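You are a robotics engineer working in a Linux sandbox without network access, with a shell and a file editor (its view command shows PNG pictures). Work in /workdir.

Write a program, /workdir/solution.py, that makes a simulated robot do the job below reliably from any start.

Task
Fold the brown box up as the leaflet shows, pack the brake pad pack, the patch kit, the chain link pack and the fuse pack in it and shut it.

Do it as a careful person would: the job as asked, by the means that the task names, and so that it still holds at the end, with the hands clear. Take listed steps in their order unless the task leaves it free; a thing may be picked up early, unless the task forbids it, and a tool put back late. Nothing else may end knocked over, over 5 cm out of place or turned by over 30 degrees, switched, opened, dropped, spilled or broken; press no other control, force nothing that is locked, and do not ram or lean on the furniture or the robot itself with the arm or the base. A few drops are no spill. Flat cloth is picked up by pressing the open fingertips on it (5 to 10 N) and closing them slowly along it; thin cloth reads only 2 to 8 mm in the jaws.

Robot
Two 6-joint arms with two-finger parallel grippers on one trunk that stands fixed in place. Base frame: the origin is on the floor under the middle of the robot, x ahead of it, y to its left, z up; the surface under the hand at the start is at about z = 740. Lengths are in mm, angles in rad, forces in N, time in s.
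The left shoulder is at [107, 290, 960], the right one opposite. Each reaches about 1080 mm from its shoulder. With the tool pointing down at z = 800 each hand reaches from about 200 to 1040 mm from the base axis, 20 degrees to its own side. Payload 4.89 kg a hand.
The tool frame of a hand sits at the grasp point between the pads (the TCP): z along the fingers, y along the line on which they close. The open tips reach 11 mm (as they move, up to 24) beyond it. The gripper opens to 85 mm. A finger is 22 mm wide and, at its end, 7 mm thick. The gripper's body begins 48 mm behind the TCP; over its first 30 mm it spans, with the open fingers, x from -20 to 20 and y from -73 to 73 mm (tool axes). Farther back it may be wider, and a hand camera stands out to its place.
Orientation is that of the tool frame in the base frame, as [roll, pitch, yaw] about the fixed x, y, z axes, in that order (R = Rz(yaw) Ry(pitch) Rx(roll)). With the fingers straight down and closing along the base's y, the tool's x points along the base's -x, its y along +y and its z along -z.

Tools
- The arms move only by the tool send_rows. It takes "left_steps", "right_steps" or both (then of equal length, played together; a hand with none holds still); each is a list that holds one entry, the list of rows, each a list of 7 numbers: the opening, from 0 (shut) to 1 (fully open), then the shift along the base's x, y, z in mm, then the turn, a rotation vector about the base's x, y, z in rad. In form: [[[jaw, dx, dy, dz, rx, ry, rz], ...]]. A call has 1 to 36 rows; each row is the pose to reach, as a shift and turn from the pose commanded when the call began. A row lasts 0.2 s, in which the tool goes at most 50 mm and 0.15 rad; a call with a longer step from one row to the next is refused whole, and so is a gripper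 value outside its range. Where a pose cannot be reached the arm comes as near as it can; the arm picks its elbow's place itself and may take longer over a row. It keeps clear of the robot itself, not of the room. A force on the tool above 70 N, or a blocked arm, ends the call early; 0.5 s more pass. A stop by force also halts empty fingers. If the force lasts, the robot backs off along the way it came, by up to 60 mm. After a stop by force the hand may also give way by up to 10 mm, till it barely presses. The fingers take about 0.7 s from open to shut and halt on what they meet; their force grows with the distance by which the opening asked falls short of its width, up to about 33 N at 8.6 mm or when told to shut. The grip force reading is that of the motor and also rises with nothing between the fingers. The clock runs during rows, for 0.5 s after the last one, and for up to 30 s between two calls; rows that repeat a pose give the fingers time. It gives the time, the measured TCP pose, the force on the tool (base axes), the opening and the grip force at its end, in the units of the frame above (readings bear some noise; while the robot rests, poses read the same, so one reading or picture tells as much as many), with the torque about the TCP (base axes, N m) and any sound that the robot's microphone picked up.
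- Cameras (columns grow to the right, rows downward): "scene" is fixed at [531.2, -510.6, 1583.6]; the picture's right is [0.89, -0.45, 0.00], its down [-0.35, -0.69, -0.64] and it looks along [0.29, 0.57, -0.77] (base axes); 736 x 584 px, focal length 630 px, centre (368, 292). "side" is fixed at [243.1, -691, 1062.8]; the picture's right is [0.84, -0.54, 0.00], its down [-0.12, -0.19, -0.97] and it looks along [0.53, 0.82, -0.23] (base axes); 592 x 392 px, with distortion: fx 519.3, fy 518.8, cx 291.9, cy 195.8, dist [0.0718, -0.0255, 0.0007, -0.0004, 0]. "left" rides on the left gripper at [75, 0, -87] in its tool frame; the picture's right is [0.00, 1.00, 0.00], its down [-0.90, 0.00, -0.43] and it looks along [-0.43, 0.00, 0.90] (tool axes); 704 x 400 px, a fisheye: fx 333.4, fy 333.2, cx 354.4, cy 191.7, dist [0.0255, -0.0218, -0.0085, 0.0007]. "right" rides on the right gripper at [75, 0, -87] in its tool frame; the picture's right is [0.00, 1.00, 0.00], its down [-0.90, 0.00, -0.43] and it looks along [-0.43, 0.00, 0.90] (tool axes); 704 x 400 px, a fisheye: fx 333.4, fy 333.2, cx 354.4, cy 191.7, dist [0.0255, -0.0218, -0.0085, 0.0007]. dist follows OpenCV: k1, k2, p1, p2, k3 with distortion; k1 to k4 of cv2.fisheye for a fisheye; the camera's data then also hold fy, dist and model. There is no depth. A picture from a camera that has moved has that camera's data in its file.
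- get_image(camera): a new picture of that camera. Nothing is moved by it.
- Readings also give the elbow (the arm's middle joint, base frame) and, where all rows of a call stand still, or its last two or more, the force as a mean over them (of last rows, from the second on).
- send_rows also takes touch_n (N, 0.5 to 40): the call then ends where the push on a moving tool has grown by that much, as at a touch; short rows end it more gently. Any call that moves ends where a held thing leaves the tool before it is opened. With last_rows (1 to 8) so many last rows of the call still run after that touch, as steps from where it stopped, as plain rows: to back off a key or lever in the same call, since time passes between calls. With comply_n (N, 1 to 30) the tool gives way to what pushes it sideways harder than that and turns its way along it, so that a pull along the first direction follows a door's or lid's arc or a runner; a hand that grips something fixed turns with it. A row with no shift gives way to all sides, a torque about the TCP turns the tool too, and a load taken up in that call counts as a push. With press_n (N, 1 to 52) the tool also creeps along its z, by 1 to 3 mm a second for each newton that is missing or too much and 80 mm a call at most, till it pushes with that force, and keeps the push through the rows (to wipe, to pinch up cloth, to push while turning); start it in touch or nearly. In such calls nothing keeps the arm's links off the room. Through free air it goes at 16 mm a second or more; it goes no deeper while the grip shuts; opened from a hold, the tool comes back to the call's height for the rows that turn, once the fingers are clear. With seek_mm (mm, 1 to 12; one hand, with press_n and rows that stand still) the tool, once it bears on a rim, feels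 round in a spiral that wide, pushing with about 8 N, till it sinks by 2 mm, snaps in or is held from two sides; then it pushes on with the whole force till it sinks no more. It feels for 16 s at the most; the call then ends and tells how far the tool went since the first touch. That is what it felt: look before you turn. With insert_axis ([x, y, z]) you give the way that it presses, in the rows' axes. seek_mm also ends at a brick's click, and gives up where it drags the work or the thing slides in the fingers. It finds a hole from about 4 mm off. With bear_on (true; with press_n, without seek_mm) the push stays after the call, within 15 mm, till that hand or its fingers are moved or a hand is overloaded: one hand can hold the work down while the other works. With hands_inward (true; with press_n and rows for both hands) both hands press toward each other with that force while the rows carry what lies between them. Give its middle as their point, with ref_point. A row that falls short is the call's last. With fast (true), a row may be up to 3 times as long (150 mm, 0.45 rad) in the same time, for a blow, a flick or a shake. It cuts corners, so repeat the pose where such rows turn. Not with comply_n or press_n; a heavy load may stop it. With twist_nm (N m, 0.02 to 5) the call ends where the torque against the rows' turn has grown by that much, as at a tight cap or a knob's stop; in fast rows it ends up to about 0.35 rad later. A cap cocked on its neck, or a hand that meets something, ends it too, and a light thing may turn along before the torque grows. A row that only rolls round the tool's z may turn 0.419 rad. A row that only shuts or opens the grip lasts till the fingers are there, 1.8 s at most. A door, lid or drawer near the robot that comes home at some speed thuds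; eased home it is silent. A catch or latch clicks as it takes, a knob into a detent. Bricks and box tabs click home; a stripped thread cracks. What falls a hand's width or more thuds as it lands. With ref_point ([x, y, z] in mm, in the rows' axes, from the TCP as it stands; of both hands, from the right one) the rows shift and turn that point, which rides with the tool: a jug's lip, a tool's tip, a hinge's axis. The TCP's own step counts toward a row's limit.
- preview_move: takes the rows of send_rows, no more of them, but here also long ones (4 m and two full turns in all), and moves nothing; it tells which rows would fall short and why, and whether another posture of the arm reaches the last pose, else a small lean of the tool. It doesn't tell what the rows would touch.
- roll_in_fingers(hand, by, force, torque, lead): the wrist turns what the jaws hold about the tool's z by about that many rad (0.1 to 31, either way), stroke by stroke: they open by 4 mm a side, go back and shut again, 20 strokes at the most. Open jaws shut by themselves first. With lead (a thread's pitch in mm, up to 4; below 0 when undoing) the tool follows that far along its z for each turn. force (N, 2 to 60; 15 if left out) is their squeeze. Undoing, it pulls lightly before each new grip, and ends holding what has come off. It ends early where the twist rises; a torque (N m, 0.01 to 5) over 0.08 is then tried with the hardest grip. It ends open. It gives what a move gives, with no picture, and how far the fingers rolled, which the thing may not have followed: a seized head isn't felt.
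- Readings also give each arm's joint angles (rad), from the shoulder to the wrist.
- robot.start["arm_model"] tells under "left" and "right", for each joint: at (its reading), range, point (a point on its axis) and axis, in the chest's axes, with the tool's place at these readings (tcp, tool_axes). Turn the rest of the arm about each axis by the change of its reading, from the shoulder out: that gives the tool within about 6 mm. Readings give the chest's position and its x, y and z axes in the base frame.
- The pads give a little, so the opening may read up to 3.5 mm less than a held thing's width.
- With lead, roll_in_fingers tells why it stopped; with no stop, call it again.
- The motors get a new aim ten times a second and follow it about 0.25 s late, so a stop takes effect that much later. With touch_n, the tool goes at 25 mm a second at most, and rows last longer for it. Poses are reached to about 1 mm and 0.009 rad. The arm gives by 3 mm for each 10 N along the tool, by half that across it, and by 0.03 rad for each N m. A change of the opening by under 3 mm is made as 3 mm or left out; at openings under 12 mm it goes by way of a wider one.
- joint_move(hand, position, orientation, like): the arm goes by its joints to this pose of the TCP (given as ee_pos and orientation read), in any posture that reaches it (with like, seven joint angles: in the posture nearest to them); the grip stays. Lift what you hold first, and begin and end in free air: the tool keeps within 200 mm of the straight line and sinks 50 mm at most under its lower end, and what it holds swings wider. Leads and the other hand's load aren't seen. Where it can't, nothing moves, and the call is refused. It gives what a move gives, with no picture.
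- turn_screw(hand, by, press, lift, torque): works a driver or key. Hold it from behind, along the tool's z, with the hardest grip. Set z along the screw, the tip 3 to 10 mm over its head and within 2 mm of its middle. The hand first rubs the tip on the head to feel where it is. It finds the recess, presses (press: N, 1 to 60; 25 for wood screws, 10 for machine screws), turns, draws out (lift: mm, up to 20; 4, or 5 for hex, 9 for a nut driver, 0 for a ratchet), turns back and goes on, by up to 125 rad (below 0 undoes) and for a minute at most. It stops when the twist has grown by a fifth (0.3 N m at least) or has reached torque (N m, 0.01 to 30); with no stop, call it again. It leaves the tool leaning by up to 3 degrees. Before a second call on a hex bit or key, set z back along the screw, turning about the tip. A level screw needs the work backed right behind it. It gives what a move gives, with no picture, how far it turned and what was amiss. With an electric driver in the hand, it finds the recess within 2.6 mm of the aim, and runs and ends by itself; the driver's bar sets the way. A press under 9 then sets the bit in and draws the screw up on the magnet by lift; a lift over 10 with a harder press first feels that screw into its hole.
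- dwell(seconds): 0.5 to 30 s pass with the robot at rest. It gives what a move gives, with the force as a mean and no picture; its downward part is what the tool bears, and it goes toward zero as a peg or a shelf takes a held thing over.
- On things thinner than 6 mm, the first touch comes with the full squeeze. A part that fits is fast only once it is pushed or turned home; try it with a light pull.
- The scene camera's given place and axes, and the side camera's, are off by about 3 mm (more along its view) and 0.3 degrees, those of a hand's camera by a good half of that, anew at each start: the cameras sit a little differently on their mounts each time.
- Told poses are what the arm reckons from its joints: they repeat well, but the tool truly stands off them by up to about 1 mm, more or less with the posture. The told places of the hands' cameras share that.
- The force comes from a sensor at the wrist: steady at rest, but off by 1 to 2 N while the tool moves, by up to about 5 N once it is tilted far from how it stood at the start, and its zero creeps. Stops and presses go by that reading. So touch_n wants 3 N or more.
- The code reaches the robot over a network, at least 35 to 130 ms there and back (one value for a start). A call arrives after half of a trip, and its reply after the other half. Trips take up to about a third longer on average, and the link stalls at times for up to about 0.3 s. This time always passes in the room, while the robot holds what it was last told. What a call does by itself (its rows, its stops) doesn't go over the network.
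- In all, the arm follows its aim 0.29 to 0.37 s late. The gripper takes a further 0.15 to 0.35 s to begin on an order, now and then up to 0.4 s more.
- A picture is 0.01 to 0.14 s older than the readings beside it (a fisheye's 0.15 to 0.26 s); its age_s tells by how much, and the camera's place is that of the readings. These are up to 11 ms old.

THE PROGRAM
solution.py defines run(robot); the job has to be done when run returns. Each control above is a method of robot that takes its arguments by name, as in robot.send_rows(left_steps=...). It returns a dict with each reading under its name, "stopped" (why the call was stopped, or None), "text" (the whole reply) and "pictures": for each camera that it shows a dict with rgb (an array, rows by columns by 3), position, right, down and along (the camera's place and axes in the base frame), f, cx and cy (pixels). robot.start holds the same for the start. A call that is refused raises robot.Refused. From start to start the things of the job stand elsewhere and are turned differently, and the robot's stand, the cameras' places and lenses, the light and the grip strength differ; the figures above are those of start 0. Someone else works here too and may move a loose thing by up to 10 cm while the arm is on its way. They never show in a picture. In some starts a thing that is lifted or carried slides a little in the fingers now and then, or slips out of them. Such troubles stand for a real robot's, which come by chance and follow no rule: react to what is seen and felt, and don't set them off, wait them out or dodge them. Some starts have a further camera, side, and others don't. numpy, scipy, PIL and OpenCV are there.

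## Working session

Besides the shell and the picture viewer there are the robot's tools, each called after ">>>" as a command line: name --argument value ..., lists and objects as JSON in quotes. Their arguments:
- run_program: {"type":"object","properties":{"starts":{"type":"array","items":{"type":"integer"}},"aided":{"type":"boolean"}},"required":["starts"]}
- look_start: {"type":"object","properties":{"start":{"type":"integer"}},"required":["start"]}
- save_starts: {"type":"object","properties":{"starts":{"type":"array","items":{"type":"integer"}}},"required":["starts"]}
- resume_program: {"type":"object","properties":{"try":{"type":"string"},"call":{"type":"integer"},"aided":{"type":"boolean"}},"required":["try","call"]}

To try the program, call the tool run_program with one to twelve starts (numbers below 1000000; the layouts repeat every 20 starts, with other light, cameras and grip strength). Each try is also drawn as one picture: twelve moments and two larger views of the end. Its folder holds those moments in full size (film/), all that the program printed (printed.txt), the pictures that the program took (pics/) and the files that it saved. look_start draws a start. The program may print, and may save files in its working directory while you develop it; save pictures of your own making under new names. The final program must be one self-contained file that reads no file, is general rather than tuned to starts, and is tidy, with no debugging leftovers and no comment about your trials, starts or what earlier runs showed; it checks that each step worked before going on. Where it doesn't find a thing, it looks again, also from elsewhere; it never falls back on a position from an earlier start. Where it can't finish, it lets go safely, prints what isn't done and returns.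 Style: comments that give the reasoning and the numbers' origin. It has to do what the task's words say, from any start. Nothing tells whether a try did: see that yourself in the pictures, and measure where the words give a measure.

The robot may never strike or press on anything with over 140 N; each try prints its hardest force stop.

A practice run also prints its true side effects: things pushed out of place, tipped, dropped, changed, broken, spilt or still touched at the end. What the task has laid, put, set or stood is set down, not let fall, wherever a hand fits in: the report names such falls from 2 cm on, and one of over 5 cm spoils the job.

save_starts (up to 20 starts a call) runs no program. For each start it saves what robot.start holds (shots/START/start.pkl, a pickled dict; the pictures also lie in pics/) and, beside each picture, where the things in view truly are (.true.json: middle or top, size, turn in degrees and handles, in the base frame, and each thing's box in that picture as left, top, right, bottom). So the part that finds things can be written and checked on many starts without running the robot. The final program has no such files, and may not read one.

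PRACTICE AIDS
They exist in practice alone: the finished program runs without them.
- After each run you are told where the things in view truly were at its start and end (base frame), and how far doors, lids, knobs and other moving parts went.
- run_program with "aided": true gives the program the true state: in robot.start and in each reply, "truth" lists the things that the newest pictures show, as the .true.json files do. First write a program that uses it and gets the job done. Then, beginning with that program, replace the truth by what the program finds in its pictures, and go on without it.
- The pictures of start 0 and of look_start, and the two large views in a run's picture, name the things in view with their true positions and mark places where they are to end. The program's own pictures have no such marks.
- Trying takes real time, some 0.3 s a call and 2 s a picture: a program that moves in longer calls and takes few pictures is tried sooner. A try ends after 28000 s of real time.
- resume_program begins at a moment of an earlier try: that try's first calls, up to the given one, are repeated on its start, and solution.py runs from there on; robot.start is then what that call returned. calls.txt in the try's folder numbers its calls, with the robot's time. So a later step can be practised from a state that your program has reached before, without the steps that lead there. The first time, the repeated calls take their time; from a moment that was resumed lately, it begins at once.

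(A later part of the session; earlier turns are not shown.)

```bash
cd /workdir && sed -n 1,345p src/e_job.py
```

```text
# ------------------------------------------------------------------------------------------------
# The job
# ------------------------------------------------------------------------------------------------

TRIES = 4
STEP_TRIES = 6
CLEAR = 110         # the fingertips' height on the way
OVER_LID = 270      # the same for the right hand while the lid stands up
SLIDE_FORCE = 12    # of each hand; the table's friction is 0.4 of that
CREEP = 6           # s; a crease that is held this long stays at 0.6 of the angle it was bent to

# A pinning hand: where it presses, how its camera is headed, how it leans, and how hard it presses.
# It leans away from the working hand, and the working hand's push passes between its fingertips.
Pin = namedtuple('Pin', 'hand u v camera lean force height opening', defaults=(42, CARD, OPEN))


class Job:
    def __init__(self, robot):
        self.robot, self.arms = robot, Arms(robot)
        self.cameras, self.packs = {}, {}
        self.box = self.place = self.wall = self.pinned = self.folds_before = None
        self.set_down, self.retries = set(), 0

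    def at(self, u, v, z, axes, opening=0.0, offset=(0, 0)):
        return tip_pose(self.box, (u, v, z), axes, opening, offset)

    def travel(self, hand, goal):
        lid_is_up = hand == RIGHT and self.box is not None and self.box.folds['back wall'] > 5
        self.arms.travel(hand, goal, TABLE.origin[2] + (OVER_LID if lid_is_up else CLEAR))

    def go_home(self, hand, u=-40, out=0):
        """Stand out of the other hand's way, with the camera on the box."""
        if hand == LEFT:
            v, z = 190 + out, 170
        elif self.box.folds['back wall'] > 5:
            v, z = -290 - out, OVER_LID
        else:
            v, z = (-400 if self.pinned and self.pinned.v < -HALF_V else -230) - out, 170
        self.travel(hand, self.at(u, v, z, tool_axes(180), OPEN))

    # ---- looking -------------------------------------------------------------------------------

    def picture(self, hand):
        picture = self.robot.get_image(camera=hand)['pictures'][hand]
        if hand not in self.cameras:
            self.cameras[hand] = Camera(picture)
        return View(picture, self.cameras[hand])

    def survey(self):
        """Find the blank, the packs, the table's front edge and the wall, and choose where to work."""
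        views = []
        # From high over the table's front, then from farther out. The left hand stays well right of
        # where it starts, because the wall is not known yet.
        for stations in (((400, 280, 180), (420, -120, 180)), ((600, 250, 150), (620, -150, 210)),
                         ((720, 220, 200), (750, -150, 160))):
            for hand, (x, y, camera) in zip((RIGHT, LEFT), stations[::-1]):
                self.arms.travel(hand, tip_pose(TABLE, (x, y, 300), tool_axes(camera), OPEN), TABLE.origin[2] + 300)
                views.append(self.picture(hand))
            fit = fit_box(views, spot_box(views, Box(TABLE.world((650, 50, 0)), 0), 400, 180), {}, level=True)
            self.box = fit.box
            for name in PACKS:
                self.see_pack(name, views)
            if fit.share > 0.4 and len(self.packs) == len(PACKS):
                break
        require(fit.share > 0.4, 'the flat blank is nowhere to be seen')
        level = self.box.origin[2]
        front_edge, contrast = find_table_edge(views, 0, np.arange(self.box.origin[0] - 60, 200, -2.5),
                                               np.arange(-400, 560, 10.0), level)
        if contrast < 0.025:    # not seen: all that is known is that the box's floor lies on the table
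            front_edge = self.box.origin[0] - HALF_U - 25
        leftmost = max([self.box.origin[1] + 200] + [pack.corners()[:, 1].max() for pack in self.packs.values()])
        left_edge, contrast = find_table_edge(views, 1, np.arange(leftmost, 900, 2.5),
                                              np.arange(front_edge, front_edge + 500, 10.0), level)
        # The wall stands 22 mm beyond the table's left edge.
        self.wall = left_edge + 20 if contrast > 0.025 else max(leftmost + 60, 560)
        self.place = choose_place(self.box, self.packs.values(), self.arms.shoulder, front_edge, self.wall)

    def calibrate(self):
        """Find how the hand cameras sit: views of the flat blank from turned hands must agree."""
        views = []
        for hand, sign in ((LEFT, 1), (RIGHT, -1)):
            for u, v, camera in ((-30, 130 * sign - 60, 180 - 90 * sign), (20, 60 * sign - 75, 180 + 50 * sign)):
                self.travel(hand, self.at(u, v, 190, tool_axes(camera), OPEN))
                views.append(self.picture(hand))
            self.go_home(hand)
            views.append(self.picture(hand))
        for camera in self.cameras.values():
            camera.mount = np.zeros(6)
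        fit = fit_box(views, spot_box(views, self.box, 130, 45), {}, cameras=list(self.cameras.values()))
        require(fit.share > 0.6, 'the views of the blank do not agree')
        self.box = fit.box
        for camera, mount in fit.mounts.items():
            camera.mount = mount

    def see_box(self, views, exact=1.3, shapes=({},)):
        """Take the box's place from these pictures, if they show it, and to within `exact`.

        shapes: the ways in which its folds may differ from the known ones.
        """
        last = self.box
        guesses = [last] + [spot_box(views, last.folded(shape), 160, 45) for shape in shapes]
        fit, guess = max(((fit_box(views, guess, {name: 4 for name, angle in guess.folds.items() if angle}), guess)
                          for guess in guesses), key=lambda fitted: fitted[0].matched)
        if fit.share < 0.4 or fit.spread > 5:
            return False
        # A view of only a part of the outline is less exact than what is known, unless the box has moved.
        if fit.spread < exact or math.dist(fit.box.origin, last.origin) > 3 * fit.spread + 2:
            self.box = Box(fit.box.origin, fit.box.yaw, guess.folds)
            for name, pack in self.packs.items():
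                if lies_within(pack, last, -10):    # it has gone along with the box
                    self.packs[name] = Pack(self.box.world(last.local(pack.origin)),
                                            pack.yaw + self.box.yaw - last.yaw, pack.size)
        return True

    def look(self, hand):
        require(self.see_box([self.picture(hand)]), 'the box is not where it was')

    def regain_box(self):
        """Find the box again, from higher and higher up with both hands."""
        shapes = [{}]
        if self.box.folds['back wall']:     # once it is up, the lid may have come to rest anywhere
            shapes += [{'back wall': wall, 'lid': lid} for wall in range(12, 90, 15) for lid in range(1, 92, 15)]
        for height in (OVER_LID, OVER_LID + 100):
            for hand, v in ((RIGHT, -250), (LEFT, 150)):
                self.travel(hand, self.at(-40, v, height, tool_axes(180), OPEN))
            if self.see_box([self.picture(hand) for hand in OTHER], shapes=shapes):
                return
        raise Trouble('the box is nowhere to be seen')

    def see_pack(self, name, views, tolerance=1.5):
        """Take a pack's place from the picture that shows it best, if one shows it well enough."""
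        def in_reach(place):
            return np.linalg.norm(place[:2] - self.arms.shoulder[LEFT]) < REACH + 170

        table = self.box.origin[2]
        pack, error, view = min(((*find_pack(view, name, table, in_reach), view) for view in views),
                                key=lambda found: found[1])
        if pack is not None and (np.abs(self.box.local(pack.origin)[:2]) < (HALF_U, HALF_V)).all():
            pack, error = find_pack(view, name, table + CARD, in_reach)
        if error < tolerance:
            self.packs[name] = pack
        return error < tolerance

    def is_folded(self, hand, folds, least):
        """Look how far the creases have come since the step began; the first must have reached `least`.

        folds: the angles at which the step leaves them when it goes well.
        """
        name, before = next(iter(folds)), self.folds_before
        shares = np.linspace(0, 1.15, 47)
        states = [{crease: before[crease] + share * (angle - before[crease]) for crease, angle in folds.items()}
                  for share in shares]
        self.box = self.box.folded(folds)
        # Shadows and other edges can pass for the panel's in one view, but not in two, and the
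        # expected angle gets the benefit of the doubt. The first view keeps the fingers off the panel.
        scores, u = 0.1 * (np.abs(shares - 1) < 0.06), 0.4 * PANELS[name].hinge[0] - 20
        for stand in ((u, 0), (u + 50, 50)):
            self.go_home(hand, *stand)
            view = self.picture(hand)
            self.see_box([view], exact=0.7)     # the unknown angle makes a slight fit worse than it seems
            scores = scores + score_folds(view, [self.box.folded(state) for state in states], name)
            if states[scores.argmax()][name] >= least:
                return True
        self.box = self.box.folded(states[scores.argmax()])
        return False

    def check_folds(self, hand, folds, least):
        name = next(iter(folds))
        require(self.is_folded(hand, folds, least), f'the {name} stands at {self.box.folds[name]:.0f} degrees')

    # ---- holding and placing the box -------------------------------------------------------------

    def land(self, pin):
        """Bring the fingertips down on the card; returns the height at which they met it."""
        axes = tool_axes(pin.camera, pin.lean)
        low_edge = (-FINGER_HALF_WIDTH * np.sign(round(axes[2, 0], 3)), 0)
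        self.travel(pin.hand, self.at(pin.u, pin.v, WALL_HEIGHT + 14, axes, pin.opening, low_edge))
        touched = self.arms.move(pin.hand, [self.at(pin.u, pin.v, pin.height - 9, axes, pin.opening, low_edge)],
                                 step=5, touch_n=4)
        height = self.box.local(self.arms.tip(pin.hand, low_edge))[2]
        require(touched and abs(height - pin.height) < 9, f'the {pin.hand} hand did not land on the box')
        return height

    def pin(self, pin, measure=True):
        """Press the box on the table, and then measure where it lies: now it cannot move any more."""
        if self.pinned == pin:
            return
        self.unpin()
        self.pinned = pin
        self.go_home(OTHER[pin.hand])
        self.land(pin)
        self.arms.stay(pin.hand, 6, press_n=pin.force, bear_on=True, insert_axis=[0, 0, -1])
        if measure:
            expected = self.box
            self.look(OTHER[pin.hand])
            require(math.dist(self.box.local(expected.world((pin.u, pin.v, 0)))[:2], (pin.u, pin.v)) < 9
                    and abs(wrapped(self.box.yaw - expected.yaw)) < 5, 'the box has been moved')

    def unpin(self):
        if self.pinned:
            hand, self.pinned = self.pinned.hand, None
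            self.arms.rise(hand, self.box.origin[2] + WALL_HEIGHT + 14)
            self.go_home(hand)

    def slide_to_place(self):
        """Draw the box over the table under the fingertips, which grip card a little better than the table does.

        It takes both hands, as the two fingertips of one are too close together to turn it. They slip
        by about a fifth of the way, so they go that much farther, and what is left is made up next time.
        """
        for _ in range(TRIES):
            self.pin(Pin(LEFT, 0, 0, 180, (0, 0), force=SLIDE_FORCE))
            # The fingertips' height tells the table's better than the pictures do.
            start = self.box = Box((*self.box.origin[:2], self.arms.tip(LEFT)[2] - CARD + 0.3), self.box.yaw, self.box.folds)
            self.land(Pin(RIGHT, 0, -235, 180, (0, 0)))
            shift, turn = (self.place.origin - start.origin) * (1, 1, 0), self.place.yaw - start.yaw
            rows = min(30, 3 + int((np.linalg.norm(shift) + 4 * abs(turn)) / 8))
            # The first rows stand still for the press to build up.
            way = [Frame(start.origin + shift * share, start.yaw + turn * share)
                   for share in (0, 0, 0, 0, *np.linspace(0, 1.2, rows), 1.2)]
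            stopped = self.arms.send({hand: [carried(aim, start, frame) for frame in way]
                                      for hand, aim in self.arms.aim.items()}, press_n=SLIDE_FORCE)
            require(not stopped, f'the hands were stopped: {stopped}')
            self.box = Box(start.origin + shift, self.place.yaw, start.folds)
            self.arms.rise(RIGHT, self.box.origin[2] + WALL_HEIGHT + 14)
            self.unpin()
            self.go_home(RIGHT)
            self.look(LEFT)
            if self.is_in_place(10, 3):
                return
        require(self.is_in_place(), 'the box does not follow the fingers')

    def is_in_place(self, distance=30, turn=8):
        return (math.dist(self.box.origin[:2], self.place.origin[:2]) < distance
                and abs(wrapped(self.box.yaw - self.place.yaw)) < turn)

    # ---- folding -------------------------------------------------------------------------------

    def lift_panel(self, hand, name, camera, at_crease):
        """Raise a flat panel by its edge, as no finger gets under it.

        The shut fingers are pressed on the cut edge and friction takes it along their arc. Returns the
        poses for the fingers' inner face, by its distance out from the crease and its height.
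        """
        panel, axes = PANELS[name], tool_axes(camera)
        crease, length = np.array(at_crease, float), panel.length

        def finger(out, z):
            return self.at(*(crease + panel.out * (out + FINGER_HALF_WIDTH)), z, axes)

        # The edge is 3 mm high, so the height is felt nearby, on the card: beside it there may be no table.
        self.travel(hand, finger(-28, 14))
        require(self.arms.move(hand, [finger(-28, -3)], step=2, touch_n=3), f'the card at the {name} was not felt')
        low = self.box.local(self.arms.tip(hand))[2] - CARD
        self.arms.move(hand, [finger(-28, length + 10), finger(length + 8, length + 10), finger(length + 8, 28)], step=20)
        self.arms.settle(hand)
        if self.arms.move(hand, [finger(length + 8, low)], step=4, touch_n=6) and self.box.local(self.arms.tip(hand))[2] > 9:
            # A pack lies there; it is nudged out of the way.
            self.arms.move(hand, [finger(length + 8, 40), finger(length - 30, 40), finger(length - 30, 9),
                                  finger(length + 16, 9), finger(length + 8, 9)], step=6)
            self.arms.move(hand, [finger(length + 8, low)], step=4, touch_n=6)
        require(self.box.local(self.arms.tip(hand))[2] < low + 1.5, f'something lies beside the {name}')
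        for low in (low, low + 1):  # a touch well short of the card may be the table's own edge
            if not self.arms.move(hand, [finger(length - 12, low)], step=3, touch_n=12):
                return finger   # it stands up already
            early = (self.box.local(self.arms.tip(hand))[:2] - crease) @ panel.out - FINGER_HALF_WIDTH - length
            if early < 4:
                break
            self.arms.move(hand, [finger(length + early + 1, low + 1)] * 2)
        crease += panel.out * early
        # An arc 7 mm too tight presses with about 20 N through the arm's give. That is built up slowly,
        # as a jolt would drag at the pinning fingers.
        arc = [finger((length - 7) * heading(a)[0] - 1.5 * heading(a / 2)[1], low + (length - 7 + a / 25) * heading(a)[1])
               for a in range(0, 71, 5)]
        self.arms.move(hand, [finger(length - depth, low) for depth in range(1, 8)] + arc, step=8)
        self.arms.wait(2)
        # Let go, the panel stays at about 40 degrees, and the fingers go down behind it.
        self.arms.move(hand, [finger(0.3 * length, length + 12), finger(length + 5, length + 8), finger(length + 5, 8)], step=15)
        return finger

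    def fold_panel(self, name, hand, camera, at_crease, pin, deepest, rest):
        """Bend a panel to `deepest` so that it springs back to about `rest`."""
        self.pin(pin)
        finger, length = self.lift_panel(hand, name, camera, at_crease), PANELS[name].length

        def on_panel(angle):
            """The fingers' lower corner on the panel's outer face, near its edge."""
            along = heading(angle)
            return finger(0.82 * length * along[0] + 1.5 * along[1], 1.5 + 0.82 * length * along[1] - 1.5 * along[0])

        self.arms.move(hand, [finger(0.83 * length, 8), finger(0.66 * length, 0.3 * length), finger(0.42 * length, 0.55 * length),
                              *map(on_panel, (*range(90, deepest, 10), deepest))], step=6)
        self.arms.wait(CREEP)
        self.arms.move(hand, [*map(on_panel, range(deepest - 20, rest - 25, -15)), finger(0.75 * length, 0.8 * length)], step=12)
        # A side wall's ears come down on the neighbouring panels and are bent outward by that.
        ears = {ear: -22 for ear, panel in PANELS.items() if panel.parent == name}
        self.check_folds(hand, {name: rest, **ears}, rest - 14)

    def fold_ear(self, name, hand, pin):
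        """Sweep an ear inward with one finger, and pinch it on toward its side wall."""
        self.pin(pin)
        su, sv = np.sign(PANELS[name].hinge)
        axes = tool_axes(90 * sv)

        def finger(inward, beyond, opening):
            """The inner pad `inward` of the side wall, the fingers' middle `beyond` the ear's crease."""
            return self.at(su * (HALF_U - inward + opening / 2), sv * (83.3 + beyond), 18, axes, opening)

        # Folding the side has bent its ears up to 20 degrees outward, so the fingers start beyond that.
        self.travel(hand, finger(-38, 42, 0))
        # The pinch bends the ear to about 150 degrees, while the outer finger backs the side wall.
        self.arms.move(hand, [finger(-14, 42, 0), finger(10, 42, 50), finger(25, 32, 50), finger(34, 12, 50), finger(34, -15, 50),
                              finger(32, -33, 44), *[finger(25, -33, 26.5)] * 3], step=6)
        self.arms.wait(CREEP)
        self.arms.move(hand, [finger(gap, -33, gap + 1.5) for gap in (*range(25, 66, 5), 65, 65)] + [finger(66, -33, 72)], step=20)
        self.check_folds(hand, {name: 90}, 75)

    def fold_inner_wall(self, pin):
        """Double the inner wall back. That leaves a ridge by which the front wall can be hauled up."""
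        self.pin(pin)
        finger = self.lift_panel(LEFT, 'inner wall', 90, (0, 142))
        self.arms.move(LEFT, [finger(40, 8), finger(32, 15), finger(20, 24), finger(0, 26), finger(-26, 26)], step=6)
        self.arms.wait(4)
        self.arms.move(LEFT, [finger(10, 26)], step=12)
        self.check_folds(LEFT, {'inner wall': 78}, 55)

    def haul(self, hand, holding, folds, least, deepest, release):
        """Pinch an upright panel and swing it along; `holding` gives the hand's pose by the first crease's angle."""
        name = next(iter(folds))
        if self.retries and self.is_folded(hand, folds, least):
            return
        start = self.box.folds[name]
        # The pinched panel leans away from the box, so the open fingers come down a little farther out.
        wide = holding(start)._replace(opening=55)
        wide = wide._replace(position=wide.position + self.box.axes[:, 1] * 5 * PANELS[name].out[1])
        self.travel(hand, raised(wide, 40))
        require(not self.arms.move(hand, [wide], step=5, touch_n=6), 'a finger landed on the card')
        self.arms.move(hand, [holding(start)] * 6)
        require(self.arms.measured(hand).opening > 0.8, 'the fingers missed the card')
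        self.box = self.box.folded(folds)
        self.arms.move(hand, [*map(holding, np.arange(start + 4, deepest, 4)), holding(deepest)], step=15)
        self.arms.wait(CREEP)
        # It is eased back before it is let go, so that it does not snap back and shift the box.
```

```bash
cd /workdir && sed -n 345,700p src/e_job.py
```

```text
        # It is eased back before it is let go, so that it does not snap back and shift the box.
        last = holding(release)._replace(opening=60)
        self.arms.move(hand, [*map(holding, np.arange(deepest - 4, release, -4)), *[last] * 4,
                              last._replace(position=last.position - 70 * last.axes[:, 2])], step=15)
        self.check_folds(hand, folds, least)

    def raise_front(self, pin):
        def holding(angle):
            """The fingers on the inner wall, 23.5 mm over its crease, which swings 55.6 mm from the floor's."""
            lean = angle / 9
            return self.at(0, HALF_V + 55.6 * heading(angle)[0] - 23.5 * heading(lean)[1], 25 + 55.6 * heading(angle)[1],
                           tool_axes(180, (0, -lean)))

        self.pin(pin)
        self.haul(LEFT, holding, {'front wall': 51, 'inner wall': 36}, least=38, deepest=94, release=65)

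    def latch_front(self, pin):
        """Roll the inner wall down over the ears with the left hand; the right presses its tabs home."""
        self.pin(pin)

        def outer_pad(v, z, tilt, opening):
            # The hand leans to the near side to leave the wall's far part free for the other hand.
            return self.at(-48, v, z, turned((-tilt, 0, 0)) @ tool_axes(180, (-12, 0)), opening, (0, opening / 2))

        # The outer finger pushes the front wall upright while the tilted inner one turns the inner wall down.
        self.travel(LEFT, outer_pad(174, 46, 35, 39))
        # It stops short of pressing the wall on the ears, as friction would then keep the hand from sinking.
        self.arms.move(LEFT, [outer_pad(v, z, 35, 39) for v, z in ((150, 42), (130, 41), (115, 40), (100, 39), (88.5, 38))], step=6)
        for v, z, tilt, opening in ((89, 32, 27, 39), (89, 27, 18, 37), (89, 24, 10, 32), (88.5, 22, 4, 22),
                                    (87.5, 20, 0, 14), (86.5, 20, 0, 8)):
            self.arms.move(LEFT, [outer_pad(v, z, tilt, opening)] * 3, step=6, turn=0.05)
        require(self.arms.measured(LEFT).opening < 24, 'the inner wall has jammed between the fingers')
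        # The left hand's pinch holds the box now.
        self.pinned = None
        self.arms.rise(RIGHT, self.box.origin[2] + WALL_HEIGHT + 14)
        axes = tool_axes(270, (0, -12))
        self.travel(RIGHT, self.at(66, 81, 66, axes))
        # The tabs take 28 N; with the arm's give, aiming 19 mm too deep presses with 35.
        clicks = self.arms.clicks
        self.arms.move(RIGHT, [self.at(66, 81, 33, axes)] * 4, step=2, touch_n=40)
        # Freed of the pinch, the inner wall goes all the way down.
        self.arms.stay(LEFT, 5, opening=60)
        self.arms.wait(2)
        self.arms.rise(RIGHT, self.box.origin[2] + WALL_HEIGHT + 25)
        self.go_home(RIGHT)
        self.arms.rise(LEFT, self.box.origin[2] + CLEAR)
        # Unlatched, the wall springs back to under 60 degrees.
        folds = {'front wall': 90, 'wall top': 80, 'inner wall': 100}
        require(self.is_folded(LEFT, folds, 84) or self.arms.clicks >= clicks + 2, 'the tabs did not click home')
        self.box = self.box.folded(folds)

    def raise_lid(self, pin):
        """Haul the lid up by its flap, which creases the back wall."""
        def holding(angle):
            """The fingers on the flap, 15.5 mm from its crease, which swings 212.7 mm from the floor's."""
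            lean = 0.4 * angle
            return self.at(-45, -HALF_V - 212.7 * heading(angle)[0] + 15.5 * heading(lean)[1],
                           1.5 + 212.7 * heading(angle)[1] + 15.5 * heading(lean)[0], tool_axes(180, (0, lean)))

        self.pin(pin)
        # The hand that shuts the lid has to get under it.
        self.haul(RIGHT, holding, {'back wall': 40, 'flap': 52}, least=34, deepest=96, release=60)
        self.unpin()

    # ---- packing -------------------------------------------------------------------------------

    def obstacles(self, name):
        return [pack for other, pack in self.packs.items() if other != name]

    def look_down_on(self, point, height):
        """A picture from over a point, or from as near to that as the wall and the arm's reach allow."""
        shoulder, place = self.arms.shoulder[LEFT], np.array(point[:2], float)
        place[0] = max(place[0], 380)
        while wall_gap(place, shoulder, self.wall) < 25:
            place[1] -= 5
        while np.linalg.norm(place - shoulder) > REACH - 20:
            place[0] -= 5
        self.travel(LEFT, tip_pose(Frame((*place, self.box.origin[2]), 0), UP * height, tool_axes(180), OPEN))
        return self.picture(LEFT)

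    def locate_pack(self, name):
        """Look where the pack was; failing that in the box, and then over the table from high up."""
        stations = [(self.packs[name].origin, 140)] if name in self.packs else []
        stations += [(self.box.world((40, 0, 0)), 160)] + [((x, 330), 290) for x in (420, 600, 780)]
        for point, height in stations:
            views = [self.look_down_on(point, height)]
            if not self.see_pack(name, views, 8):
                continue
            near = self.packs[name].origin
            if height > 140 or math.dist(near[:2], point[:2]) > 30:
                views = [self.look_down_on(near, 140)]
            # The other packs matter as obstacles.
            flat = {each: self.see_pack(each, views, 1) for each in PACKS}
            if flat[name] and not self.retries:
                return self.packs[name]
            # It may have fallen. From farther out the fingers do not hide it.
            views += [self.look_down_on(near + (40, aside, 0), 140) for aside in (-45, 45)]
            fallen, error = find_fallen_pack(views, name, near)
            if error < 1.5 and (abs(fallen.axes[2, 2]) < heading(12)[0]
                                or fallen.centre[2] > self.box.origin[2] + CARD + fallen.size[2]):
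                return fallen
            if self.see_pack(name, views, 2.5):
                return self.packs[name]
        raise Trouble(f'the {name} is nowhere to be seen')

    def grasp(self, name, grip, down):
        """Bring the fingers down round a pack and shut them."""
        self.arms.stay(LEFT, 4, opening=down.opening)
        require(not self.arms.move(LEFT, [down], step=5, touch_n=5), f'a finger landed on something at the {name}')
        self.set_down.discard(name)
        self.arms.stay(LEFT, 6, opening=0)
        self.check_grip(name, grip)

    def pick(self, name):
        """Take a pack that lies flat; returns the grip and the TCP's height over the pack's underside."""
        pack = self.packs[name]
        grip = choose_grip(pack, self.obstacles(name) + box_walls(self.box), self.arms.shoulder[LEFT], self.wall)
        self.travel(LEFT, tip_pose(pack, UP * (WALL_HEIGHT + 14), grip.axes, OPEN))
        # A last look from close by, for accuracy and because the pack may have been moved meanwhile.
        require(self.see_pack(name, [self.picture(LEFT)], 2.5), f'the {name} is not where it was')
        origin, turn = self.packs[name].origin, wrapped(self.packs[name].yaw - pack.yaw, 180)
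        require(math.dist(origin, pack.origin) < 12 and abs(turn) < 12, f'the {name} has been moved')
        pack = Pack(origin, pack.yaw + turn, pack.size)
        # The height is reckoned for the gripping fingers, which reach farther than the open ones;
        # leaning, their lower corner comes nearer to the table.
        height = GRIP_HEIGHT + FINGER_HALF_WIDTH * abs(grip.axes[2, 0]) / 2
        down = tip_pose(pack, UP * height, grip.axes, grip.width)._replace(opening=min(OPEN, grip.width + 2 * GRIP_PLAY))
        self.arms.move(LEFT, [raised(down, WALL_HEIGHT + 14 - height)])
        self.grasp(name, grip, down)
        return grip, pack.local(self.arms.measured(LEFT).position)[2]

    def pick_fallen(self, name, fallen):
        """Take a pack that does not lie flat; returns the same as `pick`, for a hand that tips it toward flat."""
        stand_in, opening, roll = choose_rescue(fallen, self.obstacles(name) + box_walls(self.box), self.box.origin[2])
        grip = choose_grip(stand_in, [], self.arms.shoulder[LEFT], self.wall, cameras=(0, 180))
        down = tip_pose(stand_in, (0, 0, 0), grip.axes, grip.width)._replace(opening=opening)
        corners = fallen.centre + (BLOCK * fallen.size) @ fallen.axes.T
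        self.travel(LEFT, raised(down, max(corners[:, 2].max(), self.box.origin[2] + WALL_HEIGHT) + 10 - stand_in.origin[2]))
        self.grasp(name, grip, down)
        # The hand leans by 35 degrees at most, or its camera would meet the table; the pack tips on by itself.
        lean = -math.degrees(math.asin(grip.axes[0, 2]))
        tip = turned((0, np.clip(lean + roll, -35, 35) - lean, 0))
        corners = (corners - down.position) @ stand_in.axes @ tip.T
        self.arms.rise(LEFT, self.box.origin[2] + CLEAR + 20)
        return grip._replace(axes=tip @ grip.axes, direct=False), -corners[:, 2].min()

    def check_grip(self, name, grip):
        require(abs(self.arms.measured(LEFT).opening - grip.width + 1.5) < 4.5, f'the {name} is not in the fingers')

    def put(self, name, grip, height):
        """Set the held pack down in the box, or before it if the grip is not direct."""
        def over(spot, gap):
            """Of the two ways round, the one with the camera toward the robot, or leaning over the box."""
            poses = [Pose(spot.origin + UP * gap + turned(UP * yaw) @ offset, turned(UP * yaw) @ grip.axes, 0)
                     for yaw in (spot.yaw, spot.yaw + 180)]
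            return max(poses, key=lambda pose: pose.axes[:, 0] @ self.box.axes @ (-1, 1, 0))

        def carry():
            """The pack goes just over the walls, so that it would not fall far."""
            spot = choose_spot(name, self.box, self.obstacles(name), inside=grip.direct)
            self.arms.travel(LEFT, over(spot, WALL_HEIGHT + 12), self.box.origin[2] + WALL_HEIGHT + 22)
            self.check_grip(name, grip)
            return spot

        offset = -grip.axes[:, 2] * tip_length(grip.width) * (1, 1, 0) + UP * height
        spot = carry()
        if grip.direct:
            if not self.see_box([self.picture(LEFT)]):
                self.travel(LEFT, self.at(-40, 150, 200, tool_axes(180)))
                self.look(LEFT)
            spot = carry()
        self.packs[name] = spot
        self.arms.move(LEFT, [over(spot, -6)], step=5, touch_n=4)
        self.check_grip(name, grip)
        # The pack may have slid a little way out of the fingers.
        require(self.arms.measured(LEFT).position[2] - spot.origin[2] - height < 14, f'the {name} met something')
        self.arms.stay(LEFT, 5, opening=grip.width + 5)
        self.set_down.add(name)
        self.arms.rise(LEFT, self.box.origin[2] + CLEAR)

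    def stow(self, name):
        """Bring a pack into the box. From an awkward place it is first set down before the box."""
        for _ in range(TRIES):
            pack = self.locate_pack(name)
            if isinstance(pack, Fallen):
                self.put(name, *self.pick_fallen(name, pack))
            # One that has dropped into the box is put in its proper place, unless the fingers do not get at it.
            elif lies_within(pack, self.box) and (name in self.set_down or self.retries > 2):
                return
            else:
                self.put(name, *self.pick(name))
        raise Trouble(f'the {name} does not lie in the box')

    def check_contents(self):
        view = self.look_down_on(self.box.world((40, 0, 0)), 160)
        for name in [name for name in PACKS
                     if not (self.see_pack(name, [view]) and lies_within(self.packs[name], self.box))]:
            self.stow(name)

    # ---- shutting ------------------------------------------------------------------------------

    def shut(self):
        folds = {'lid': 92, 'back wall': 88, 'flap': 88}
        if self.retries and self.is_folded(LEFT, folds, 86):
            return
        if self.box.folds['lid'] < 75:
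            self.swing_lid_over()
        else:   # the flap is in, but not all the way
            self.travel(RIGHT, self.at(0, 30, 100, tool_axes(270)))
            self.arms.move(RIGHT, [self.at(0, 30, WALL_HEIGHT, tool_axes(270))], step=3, touch_n=15)
            self.arms.wait(CREEP)
        self.go_home(RIGHT)
        self.check_folds(LEFT, folds, 86)

    def swing_lid_over(self):
        """Push the lid over with the right hand, while the left steadies the box and then guides the flap in."""
        self.go_home(LEFT)
        self.look(LEFT)
        # The lid hides the box from the right camera. Meeting the wall's narrow top shows that it is still there.
        self.pin(Pin(LEFT, 0, 84, 90, (0, 50), force=20, height=WALL_HEIGHT, opening=0), measure=False)

        def front_finger(v, z, lean, corner=0, opening=OPEN):
            return self.at(0, v, z, tool_axes(180, (0, -lean)), opening, (0, opening / 2 + corner))

        def on_lid(back_wall, lid, distance, lean, corner=7, opening=OPEN):
            """The front finger on the lid's outer face, `distance` from its crease."""
            wall, along = heading(back_wall), heading(back_wall + lid)
            return front_finger(-HALF_V - 49 * wall[0] - distance * along[0] - along[1],
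                                1.5 + 49 * wall[1] + distance * along[1] - along[0], lean, corner, opening)

        # The hand leans more than the lid does, so that only a fingertip touches it. Half shut, it gets
        # low enough to pass under a lid that has sagged to 27 degrees.
        self.travel(RIGHT, front_finger(-330, 85, 60, 7, 30))
        require(not self.arms.move(RIGHT, [on_lid(25, 0, 135, 60, 7, 30), on_lid(35, 0, 135, 60, 7, 30), on_lid(45, 0, 130, 60, 7, 55),
                                           on_lid(52, 0, 115, 58)], step=5, touch_n=6), 'the lid does not rise')
        self.arms.move(RIGHT, [on_lid(65, 0, 100, 48), on_lid(78, 0, 88, 38), on_lid(90, 0, 80, 30),
                               *[on_lid(90, lid, 79, 28) for lid in (10, 20, 30, 40, 50, 55)],
                               on_lid(90, 66, 79, 28, 0)], step=9, turn=0.08)

        def left_edge(v, z, lean, edge):
            return self.at(0, v, z, tool_axes(90, (0, lean)), 0, (edge * FINGER_HALF_WIDTH, 0))

        # The flap is about to come down where the left hand is. The right hand's rear finger now
        # stands behind the back wall and keeps the box from sliding.
        self.pinned = None
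        self.arms.move(LEFT, [raised(self.arms.aim[LEFT], 14)], step=10)
        self.arms.settle(LEFT)
        self.arms.move(LEFT, [left_edge(130, 64, 50, 1)], step=10)
        self.arms.move(RIGHT, [on_lid(90, 70, 78, 28, 0)], step=5)
        # The left fingers press the flap back behind the front wall, and it slides down along them.
        self.arms.move(LEFT, [left_edge(120, 58, 10, -1)])
        self.arms.settle(LEFT)
        self.arms.move(LEFT, [left_edge(73.5, 58, 10, -1)], step=5)
        self.arms.move(RIGHT, [front_finger(-13, 72, 28), front_finger(-13, 61, 28)], step=3)
        self.arms.move(LEFT, [left_edge(100, 62, 10, -1), left_edge(120, 100, 10, -1)], step=8)
        self.arms.move(RIGHT, [front_finger(-13, 50, 28)], step=3)
        self.arms.wait(CREEP)
        clear = raised(self.arms.aim[RIGHT], 20)
        self.arms.move(RIGHT, [clear, clear._replace(position=clear.position - 80 * clear.axes[:, 2])], step=8)

    # ---- the whole -----------------------------------------------------------------------------

    def let_go(self):
        """Set down what is held, and take both hands up and away from the box."""
        self.pinned = None
        for hand in OTHER:
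            pose = self.arms.measured(hand)
            if self.arms.aim[hand].opening == 0 and pose.opening > 15:
                self.arms.move(hand, [raised(self.arms.aim[hand], -100)], step=5, touch_n=4)
                self.arms.stay(hand, 5, opening=min(OPEN, pose.opening + 8))
            elif 0.8 < pose.opening < 45:   # wide, or card that springs apart would cling to the fingers
                self.arms.stay(hand, 5, opening=60)
            self.arms.rise(hand, TABLE.origin[2] + CLEAR)

    def do(self, what, step, *arguments):
        """Do a step; if it goes wrong, let go, see how things lie now and do it again."""
        self.folds_before = self.box and self.box.folds
        for attempt in range(STEP_TRIES):
            self.retries = attempt
            try:
                if self.retries:
                    self.let_go()
                if self.retries and self.place:
                    self.regain_box()
                # Once the lid is up, the work is in reach anywhere and there is no lid to press on.
                if self.place and step != self.slide_to_place and not (self.is_in_place() or self.box.folds['back wall']):
                    self.slide_to_place()
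                return step(*arguments)
            except (Trouble, self.robot.Refused) as trouble:
                print(f'{what}: {trouble}')
        raise Trouble(what)

    def steps(self):
        """The job in the leaflet's order. A side or wing is bent to the crease's end stop to stay upright."""
        left_pin, right_pin = Pin(LEFT, 0, 45, 90, (0, 20)), Pin(RIGHT, 0, -45, 270, (0, -20))
        return [
            ('find the blank', self.survey),
            ('slide the blank into reach', self.slide_to_place),
            ('calibrate the cameras', self.calibrate),
            ('fold the near side', self.fold_panel, 'near side', RIGHT, 180, (-HALF_U, -10), Pin(LEFT, 45, 0, 90, (0, 31)), 158, 88),
            ('fold the far side', self.fold_panel, 'far side', LEFT, 180, (HALF_U, 10), Pin(RIGHT, -55, -30, 180, (-23, 0)), 158, 88),
            ('fold the near back ear', self.fold_ear, 'near back ear', RIGHT, left_pin),
            ('fold the far back ear', self.fold_ear, 'far back ear', RIGHT, left_pin),
            ('fold the near front ear', self.fold_ear, 'near front ear', LEFT, right_pin),
            ('fold the far front ear', self.fold_ear, 'far front ear', LEFT, right_pin),
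            ('fold the inner wall', self.fold_inner_wall, right_pin),
            ('raise the front wall', self.raise_front, right_pin),
            ('latch the inner wall', self.latch_front, right_pin),
            ('fold the near wing', self.fold_panel, 'near wing', RIGHT, 180, (-92, -230), Pin(LEFT, 40, -220, 270, (0, 25)), 160, 90),
            ('fold the far wing', self.fold_panel, 'far wing', RIGHT, 180, (92, -228), Pin(LEFT, -22, -175, 90, (0, 27)), 160, 90),
            # The flap keeps its spring: that presses it on the front wall and holds the lid shut.
            ('fold the flap', self.fold_panel, 'flap', RIGHT, 270, (0, -298.7), Pin(LEFT, 0, -162, 270, (0, 28)), 110, 60),
            ('raise the lid', self.raise_lid, Pin(LEFT, 0, 25, 90, (0, 25), force=25)),
            *[(f'pack the {name}', self.stow, name) for name in PACKS],
            ('check the contents', self.check_contents),
            ('shut the lid', self.shut),
        ]


def run(robot):
    job = Job(robot)
    steps = job.steps()
    for number, step in enumerate(steps):
        try:
            job.do(*step)
        except Trouble:
            print('Not done:', ', '.join(later[0] for later in steps[number:]))
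            try:
                job.let_go()
            except (Trouble, robot.Refused) as trouble:
                print(f'Could not take the hands away: {trouble}')
            return
    print('The box is folded, packed and shut.')
```

```bash
cd /workdir && cat mk; cat dev/overlay.py; cat dev/x_off.py; cat sm; cat lg; ls; ls runs 2>/dev/null | tail -20
```

```text
#!/usr/bin/env python3
"""./mk [final] | ./mk [--tries N] [--until STEP] [--resume RUN STEP]"""
import sys, glob, pickle
a = sys.argv[1:]
src = ''.join(open(f).read() for f in sorted(glob.glob('/workdir/src/*.py')))
if a[:1] != ['final']:
    res = until = None
    if '--resume' in a:
        i = a.index('--resume'); n = a[i + 1].split('_'); d = glob.glob('/workdir/runs/%03d_start%s' % (int(n[0]), n[1] if n[1:] else '*'))[0]
        S = pickle.load(open(d + '/states.pkl', 'rb')); res = [s for k, s in S.items() if a[i + 2] in k][0]
        print('resume try', d.split('/')[-1], 'call', res['n'], res['what'])
    if '--until' in a: until = a[a.index('--until') + 1]
    src += '\n_RESUME = %r\n_UNTIL = %r\n' % (res, until) + open('/workdir/dev/overlay.py').read()
    if '--tries' in a: src += '\n_do0.__globals__["STEP_TRIES"] = %s\n' % a[a.index('--tries') + 1]
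    if '--extra' in a: src += open(a[a.index('--extra') + 1]).read()
compile(src, 'solution.py', 'exec')
open('/workdir/solution.py', 'w').write(src)


# ================================ DEV OVERLAY ================================
import builtins as _b, pickle as _pk, base64 as _b64, time as _time, traceback as _tb
_LOG = open('log.txt', 'w', buffering=1)
np.set_printoptions(suppress=True, linewidth=200, precision=1)
def _log(*a): _b.print(*a, file=_LOG)
def print(*a): _b.print(*a); _log('PRINT', *a)
_SH = {'right side': 'near side', 'left side': 'far side', 'right front ear': 'near front ear', 'left front ear': 'far front ear', 'right back ear': 'near back ear', 'left back ear': 'far back ear', 'front wall': 'front wall', 'wall top': 'wall top', 'inner wall': 'inner wall', 'back wall': 'back wall', 'lid': 'lid', 'lid flap': 'flap', 'right lid wing': 'near wing', 'left lid wing': 'far wing'}
_AB = {'near side': 'Sn', 'far side': 'Sf', 'near front ear': 'Enf', 'far front ear': 'Eff', 'near back ear': 'Enb', 'far back ear': 'Efb', 'front wall': 'FW', 'wall top': 'WT', 'inner wall': 'IW', 'back wall': 'BW', 'lid': 'LID', 'flap': 'FL', 'near wing': 'Wn', 'far wing': 'Wf'}
def _tr(rep):
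    t = rep.get('truth', [])
    if isinstance(t, dict): t = t['things']
    return {x['name']: x for x in t}
def _truebox(T):
    if 'brown box' not in T: return None
    b = T['brown box']; c = np.array(b['centre'][:2])
    yaw = math.radians(wrapped(b['yaw'] + 180))
    M = {'back wall': (0, -86.5), 'front wall': (0, 86.5), 'left side': (96.5, 0), 'right side': (-96.5, 0)}
    A = [(0, 0)]; Bp = [c]
    for k, m in M.items():
        if 'brown box ' + k in T: A.append(m); Bp.append(T['brown box ' + k]['pivot'][:2])
    A = np.array(A, float); Bp = np.array(Bp, float)
    if len(A) >= 3:
        a = A - A.mean(0); q = Bp - Bp.mean(0)
        y2 = math.atan2((a[:, 0] * q[:, 1] - a[:, 1] * q[:, 0]).sum(), (a * q).sum())
        yaw = float(np.clip(y2, yaw - 0.008, yaw + 0.008))
    Rm = turned(UP * math.degrees(yaw))[:2, :2]
    return Box((*(Bp - A @ Rm.T).mean(0), 740), math.degrees(yaw))
class _Spy:
    def __init__(s, robot, n0, p0):
        s._r = robot; s.n = n0; s.npic = p0; s.start = robot.start; s.Refused = robot.Refused; s.T = {}; s.folds = {}; s.shown = {}; s.last = robot.start; s.note(robot.start)
    def note(s, rep):
        s.last = rep
        T = _tr(rep); s.now = T; s.T.update(T)
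        for k, n in _SH.items():
            if 'brown box ' + k in T: s.folds[n] = T['brown box ' + k]['now']
    def changes(s):
        out = []
        for n, a in s.folds.items():
            if abs(a - s.shown.get(n, 0)) > 1.4: out.append('%s=%.0f' % (_AB[n], a)); s.shown[n] = a
        b = _truebox(s.now)
        if b is not None:
            k = (*b.origin[:2], b.yaw, s.now['brown box'].get('tilt') or 0)
            if np.abs(np.array(k) - s.shown.get('box', (0, 0, 0, 0))).max() > 0.9: out.append('BOX %.0f %.0f y%.1f t%s' % k); s.shown['box'] = k
        return ' '.join(out)
    def __getattr__(s, name):
        f = getattr(s._r, name)
        def g(**kw):
            s.n += 1
            try: rep = f(**kw)
            except s.Refused as e:
                _log('  %d REFUSED %s' % (s.n, e)); raise
            if name == 'get_image': s.npic += 1
            s.note(rep); return rep
        return g
_move0, _wait0, _see0, _pic0, _seep0, _do0, _mf0 = Arms.move, Arms.wait, Job.see_box, Job.picture, Job.see_pack, Job.do, Job.is_folded
_J = None
def _line(arms, hand, tag):
    r = arms.robot; j = _J
    tip = arms.tip(hand); f = arms.force(hand)
    if j.box is not None: tip = j.box.local(tip); f = f @ j.box.axes
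    st = arms.reply.get('stopped'); heard = re.search(r'heard: [^\n]*', arms.reply['text'])
    _log('  %3d %5.1f %s %s tip%s F%s w%.1f %s%s%s' % (r.n, arms.reply['t'], hand[0], tag, tip, f.round(), arms.reply[hand + '_opening'], r.changes(),
         ' TOUCH' if st and 'as was asked' in st else (' STOP ' + st[:150] if st else ''), ' ' + heard.group(0)[:40] if heard else ''))
def _caller():
    for fr in _tb.extract_stack()[::-1]:
        if fr.name not in ('_move', '_wait', '_caller', 'move', 'stay', 'rise', 'travel', '_see', 'look', '_pic', 'wait', '_seep', '<lambda>', '<genexpr>', '<listcomp>'): return '%s:%d' % (fr.name, fr.lineno)
def _move(self, hand, poses, *a, **kw):
    try: return _move0(self, hand, poses, *a, **kw)
    finally: _line(self, hand, _caller())
def _wait(self, seconds):
    _wait0(self, seconds)
    _log('  %3d %5.1f wait FL%s FR%s %s' % (self.robot.n, self.reply['t'], self.force(LEFT).round(), self.force(RIGHT).round(), self.robot.changes()))
_PICS = []
def _pic(self, hand):
    v = _pic0(self, hand); r = self.robot; tb = _truebox(r.now)
    v.number = r.npic
    _PICS.append(dict(n=r.npic, call=r.n, hand=hand, who=_caller(), box=None if self.box is None else (self.box.origin, self.box.yaw, dict(self.box.folds)),
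                      true=None if tb is None else (tb.origin, tb.yaw), folds=dict(r.folds), T=r.now, cast=v.camera.cast, mount=v.camera.mount.copy(),
                      arms={h: tuple(self.arms.measured(h)) for h in OTHER}))
    _pk.dump(_PICS, open('picinfo.pkl', 'wb'))
    return v
_FITS = []
_fit0 = fit_box
def fit_box(*a, **k):
    f = _fit0(*a, **k); _FITS.append(f); return f
def _err(job, box):
    tb = _truebox(job.robot.now)
    return '' if tb is None else 'err %s %.1f' % ((box.origin - tb.origin) @ tb.axes, wrapped(box.yaw - tb.yaw))
def _see(self, views, *a, **k):
    _FITS.clear(); b0 = self.box; t0 = _time.process_time()
    ok = _see0(self, views, *a, **k); f = max(_FITS, key=lambda f: f.matched)
    _log('  %3d SEE pic%s %s ok=%s n%d sh%.2f sp%.2f %s %.1fs %s' % (self.robot.n, [v.number for v in views], _caller(), ok, f.matched, f.share, f.spread, _err(self, f.box), _time.process_time() - t0, self.robot.changes() + (' shape %.0f %.0f' % (self.box.folds['back wall'], self.box.folds['lid']) if self.box.folds != b0.folds else '')))
    return ok
def _seep(self, name, views, *a, **k):
    ok = _seep0(self, name, views, *a, **k); T = self.robot.T.get(name); p = self.packs.get(name)
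    e = '' if T is None or p is None else 'err %s %.1f true %s' % ((p.origin - T['centre'])[:2], wrapped(p.yaw - T['yaw'], 180), self.box.local(T['centre']).round())
    if len(a) == 0 or a[0] != 1 or (ok and T and np.abs((p.origin - T['centre'])[:2]).max() > 3): _log('  %3d PACK pic%s %s %s ok=%s %s %s' % (self.robot.n, [v.number for v in views], _caller(), name, ok, None if p is None else p.size, e))
    return ok
_ffp0 = find_fallen_pack
def find_fallen_pack(views, name, near):
    t0 = _time.process_time(); f, e = _ffp0(views, name, near); T = _J.robot.T.get(name)
    _log('  %3d FALLEN pic%s %s e%.2f' % (_J.robot.n, [v.number for v in views], name, e), '' if f is None else 'at %s up %s err %s' % (_J.box.local(f.centre), (f.axes[2] * 10).round(), f.centre - T['centre']), 'true tilt', T.get('tilt'), '%.1fs' % (_time.process_time() - t0))
    return f, e
_SC = []
_sf0 = score_folds
def score_folds(view, cands, name):
    sc = _sf0(view, cands, name); _SC.append('pic%d %.0f m%.2f' % (view.number, cands[sc.argmax()].folds[name], sc[38:43].max() - np.delete(sc, range(35, 47)).max()))
    _PICS[-1]['cands'] = (name, [(c.origin, c.yaw, c.folds) for c in cands]); _pk.dump(_PICS, open('picinfo.pkl', 'wb'))
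    return sc
def _mf(self, hand, folds, least):
    _SC.clear(); ok = _mf0(self, hand, folds, least); name = next(iter(folds))
    _log('  %3d FOLD %s %s %s true %s' % (self.robot.n, name, ok, _SC, self.robot.folds.get(name)))
    return ok
def _enc(o):
    if isinstance(o, (Frame, Camera)): return ('OBJ', type(o).__name__, _enc(o.__dict__))
    if isinstance(o, tuple) and hasattr(o, '_fields'): return ('NT', type(o).__name__, [_enc(x) for x in o])
    if isinstance(o, dict): return {k: _enc(v) for k, v in o.items()}
    if isinstance(o, set): return ('SET', sorted(o))
    if isinstance(o, np.ndarray): return ('ARR', o.tolist())
    if isinstance(o, np.generic): return o.item()
    return o
def _dec(o):
    if isinstance(o, tuple) and o and o[0] == 'OBJ':
        x = object.__new__(globals()[o[1]]); x.__dict__.update(_dec(o[2])); return x
    if isinstance(o, tuple) and o and o[0] == 'NT': return globals()[o[1]](*[_dec(x) for x in o[2]])
    if isinstance(o, tuple) and o and o[0] == 'SET': return set(o[1])
    if isinstance(o, tuple) and o and o[0] == 'ARR': return np.array(o[1])
    if isinstance(o, dict): return {k: _dec(v) for k, v in o.items()}
    return o
_STATES = {}
class _Stop(BaseException): pass
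def _do(self, what, *a):
    r = self.robot
    if _RESUME and not _STATES and what != _RESUME['what']: return
    _STATES[what] = dict(what=what, n=r.n, job=_enc({k: v for k, v in self.__dict__.items() if k not in ('robot', 'arms')}), aim=_enc(self.arms.aim), shoulder=_enc(self.arms.shoulder), folds=dict(r.folds))
    _pk.dump(_STATES, open('states.pkl', 'wb'))
    if what == _UNTIL: raise _Stop
    _log('== %s (call %d, t %.0f)' % (what, r.n, self.arms.reply['t']))
    _do0(self, what, *a)
    if what == 'find the blank': _log('   box', self.box.origin, '%.1f' % self.box.yaw, _err(self, self.box), 'place', self.place.origin, '%.1f' % self.place.yaw, 'wall', self.wall)
    if what.startswith('calibrate'): _log('   calib', _err(self, self.box), {h: c.mount.round(2).tolist() for h, c in self.cameras.items()})
    _log('   done:', ' '.join('%s=%.0f' % (_AB[n], a) for n, a in r.folds.items() if abs(a) > 0.7))
_init0 = Job.__init__
def _init(self, robot):
    global _J
    _J = self
    if _RESUME: robot.start.setdefault('arm_model', {h: {'point': [[*_dec(_RESUME['shoulder'])[h], 0]]} for h in OTHER})
    _init0(self, robot)
    if _RESUME:
        self.__dict__.update(_dec(_RESUME['job'])); self.arms.aim = _dec(_RESUME['aim']); self.arms.shoulder = _dec(_RESUME['shoulder']); robot.folds.update(_RESUME['folds'])
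Arms.move, Arms.wait, Job.see_box, Job.picture, Job.see_pack, Job.do, Job.is_folded, Job.__init__ = _move, _wait, _see, _pic, _seep, _do, _mf, _init
_run0 = run
def run(robot):
    spy = _Spy(robot, _RESUME['n'] if _RESUME else 0, 0)
    try: _run0(spy)
    except _Stop: _log('stopped for dev')
    except Exception:
        _log(_tb.format_exc()); raise
    _log('END t %.0f calls %d cpu %.0f' % (_J.arms.reply['t'], spy.n, _time.process_time()))
_lf0 = Job.latch_front
def _lf(self, pin):
    if not self.retries:
        self.arms.wait(0.5); self.picture(LEFT); t = _truebox(self.robot.now)
        self.box = Box((*t.world((0, _OFF, 0))[:2], self.box.origin[2]), t.yaw, self.box.folds)
    _lf0(self, pin)
Job.latch_front = _lf
#!/usr/bin/env python3
"""./sm RUN [context lines]: only what is unusual"""
import sys,glob,re
n=sys.argv[1].split('_'); ctx=int(sys.argv[2]) if sys.argv[2:] else 0
for d in sorted(glob.glob('/workdir/runs/%03d_start%s'%(int(n[0]),n[1] if n[1:] else '*'))):
    print('####',d.split('/')[-1]); L=[re.sub(r'\.(?=[ \]])','',re.sub(r' +',' ',l)).replace('[ ','[').replace(' ]',']').strip() for l in open(d+'/log.txt')]
    L=[l for l in L if 'go_home' not in l or 'STOP' in l]; show=set(); slides=0; last=''
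    for i,l in enumerate(L):
        if l.startswith('PRINT') and 'packed and shut' not in l: show|=set(range(max(0,i-ctx),i+1))
        if 'STOP' in l or 'REFUSED' in l or 'Error' in l or ('heard' in l and 'click, click' not in l): show.add(i)
        if ' FOLD ' in l and ('False' in l or min(map(float,re.findall(r' m(-?[\d.]+)',l)))<0.03) and 'true 89.' not in l.replace('ear','true 89.ear')[-12:]+'' or (' FOLD ' in l and 'False' in l): show.add(i)
        m=re.search(r'SEE .* ok=(\w+) n\d+ sh([\d.]+) sp([\d.]+) ?(?:err \[(\S+) (\S+) \S+\] (\S+))?',l)
        if m:
            if 'slide_to' in l: slides+=1
            if m[1]=='False' or float(m[2])<.5 or (m[4] and float(m[3])<1.3 and i>25 and (max(abs(float(m[4])),abs(float(m[5])))>2.9 or abs(float(m[6]))>1)): show.add(i)
        m=re.search(r'PACK .* ok=(\w+) .*?(?:err \[(\S+) (\S+)\] (\S+))',l)
        if ' PACK ' in l and 'survey' not in l and (not m or m[1]=='False' or max(abs(float(m[2])),abs(float(m[3])))>3 or abs(float(m[4]))>3): show.add(i)
        if l.startswith('done'): last=l
    for i in sorted(show): print(L[i][:190])
    print('slides',slides,last,L[-1])
#!/bin/bash
# ./lg RUN[_startS] [grep pattern]
r=${1%%_*}; s=; [[ $1 == *_* ]] && s=${1##*_}
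for d in /workdir/runs/$(printf %03d $r)_start${s:-*}; do echo "#### $(basename $d)"
grep -E "${2:-.}" $d/log.txt | sed 's/  */ /g; s/\[ /[/g; s/ \]/]/g; s/\. / /g; s/\.\]/]/g' | cut -c1-200; done
dev
lg
mk
pics
runs
shots
sm
solution.py
src
start0
tr.py
v
029_start20
029_start21
029_start23
030_start20
031_start22
031_start25
031_start27
031_start28
031_start34
031_start39
032_start39
033_start39
034_start27
034_start30
034_start31
034_start32
034_start35
034_start36
034_start37
034_start38
```

```bash
cd /workdir && ./mk --resume 34_30 "patch kit"
```

```text
resume try 034_start30 call 248 pack the patch kit
```

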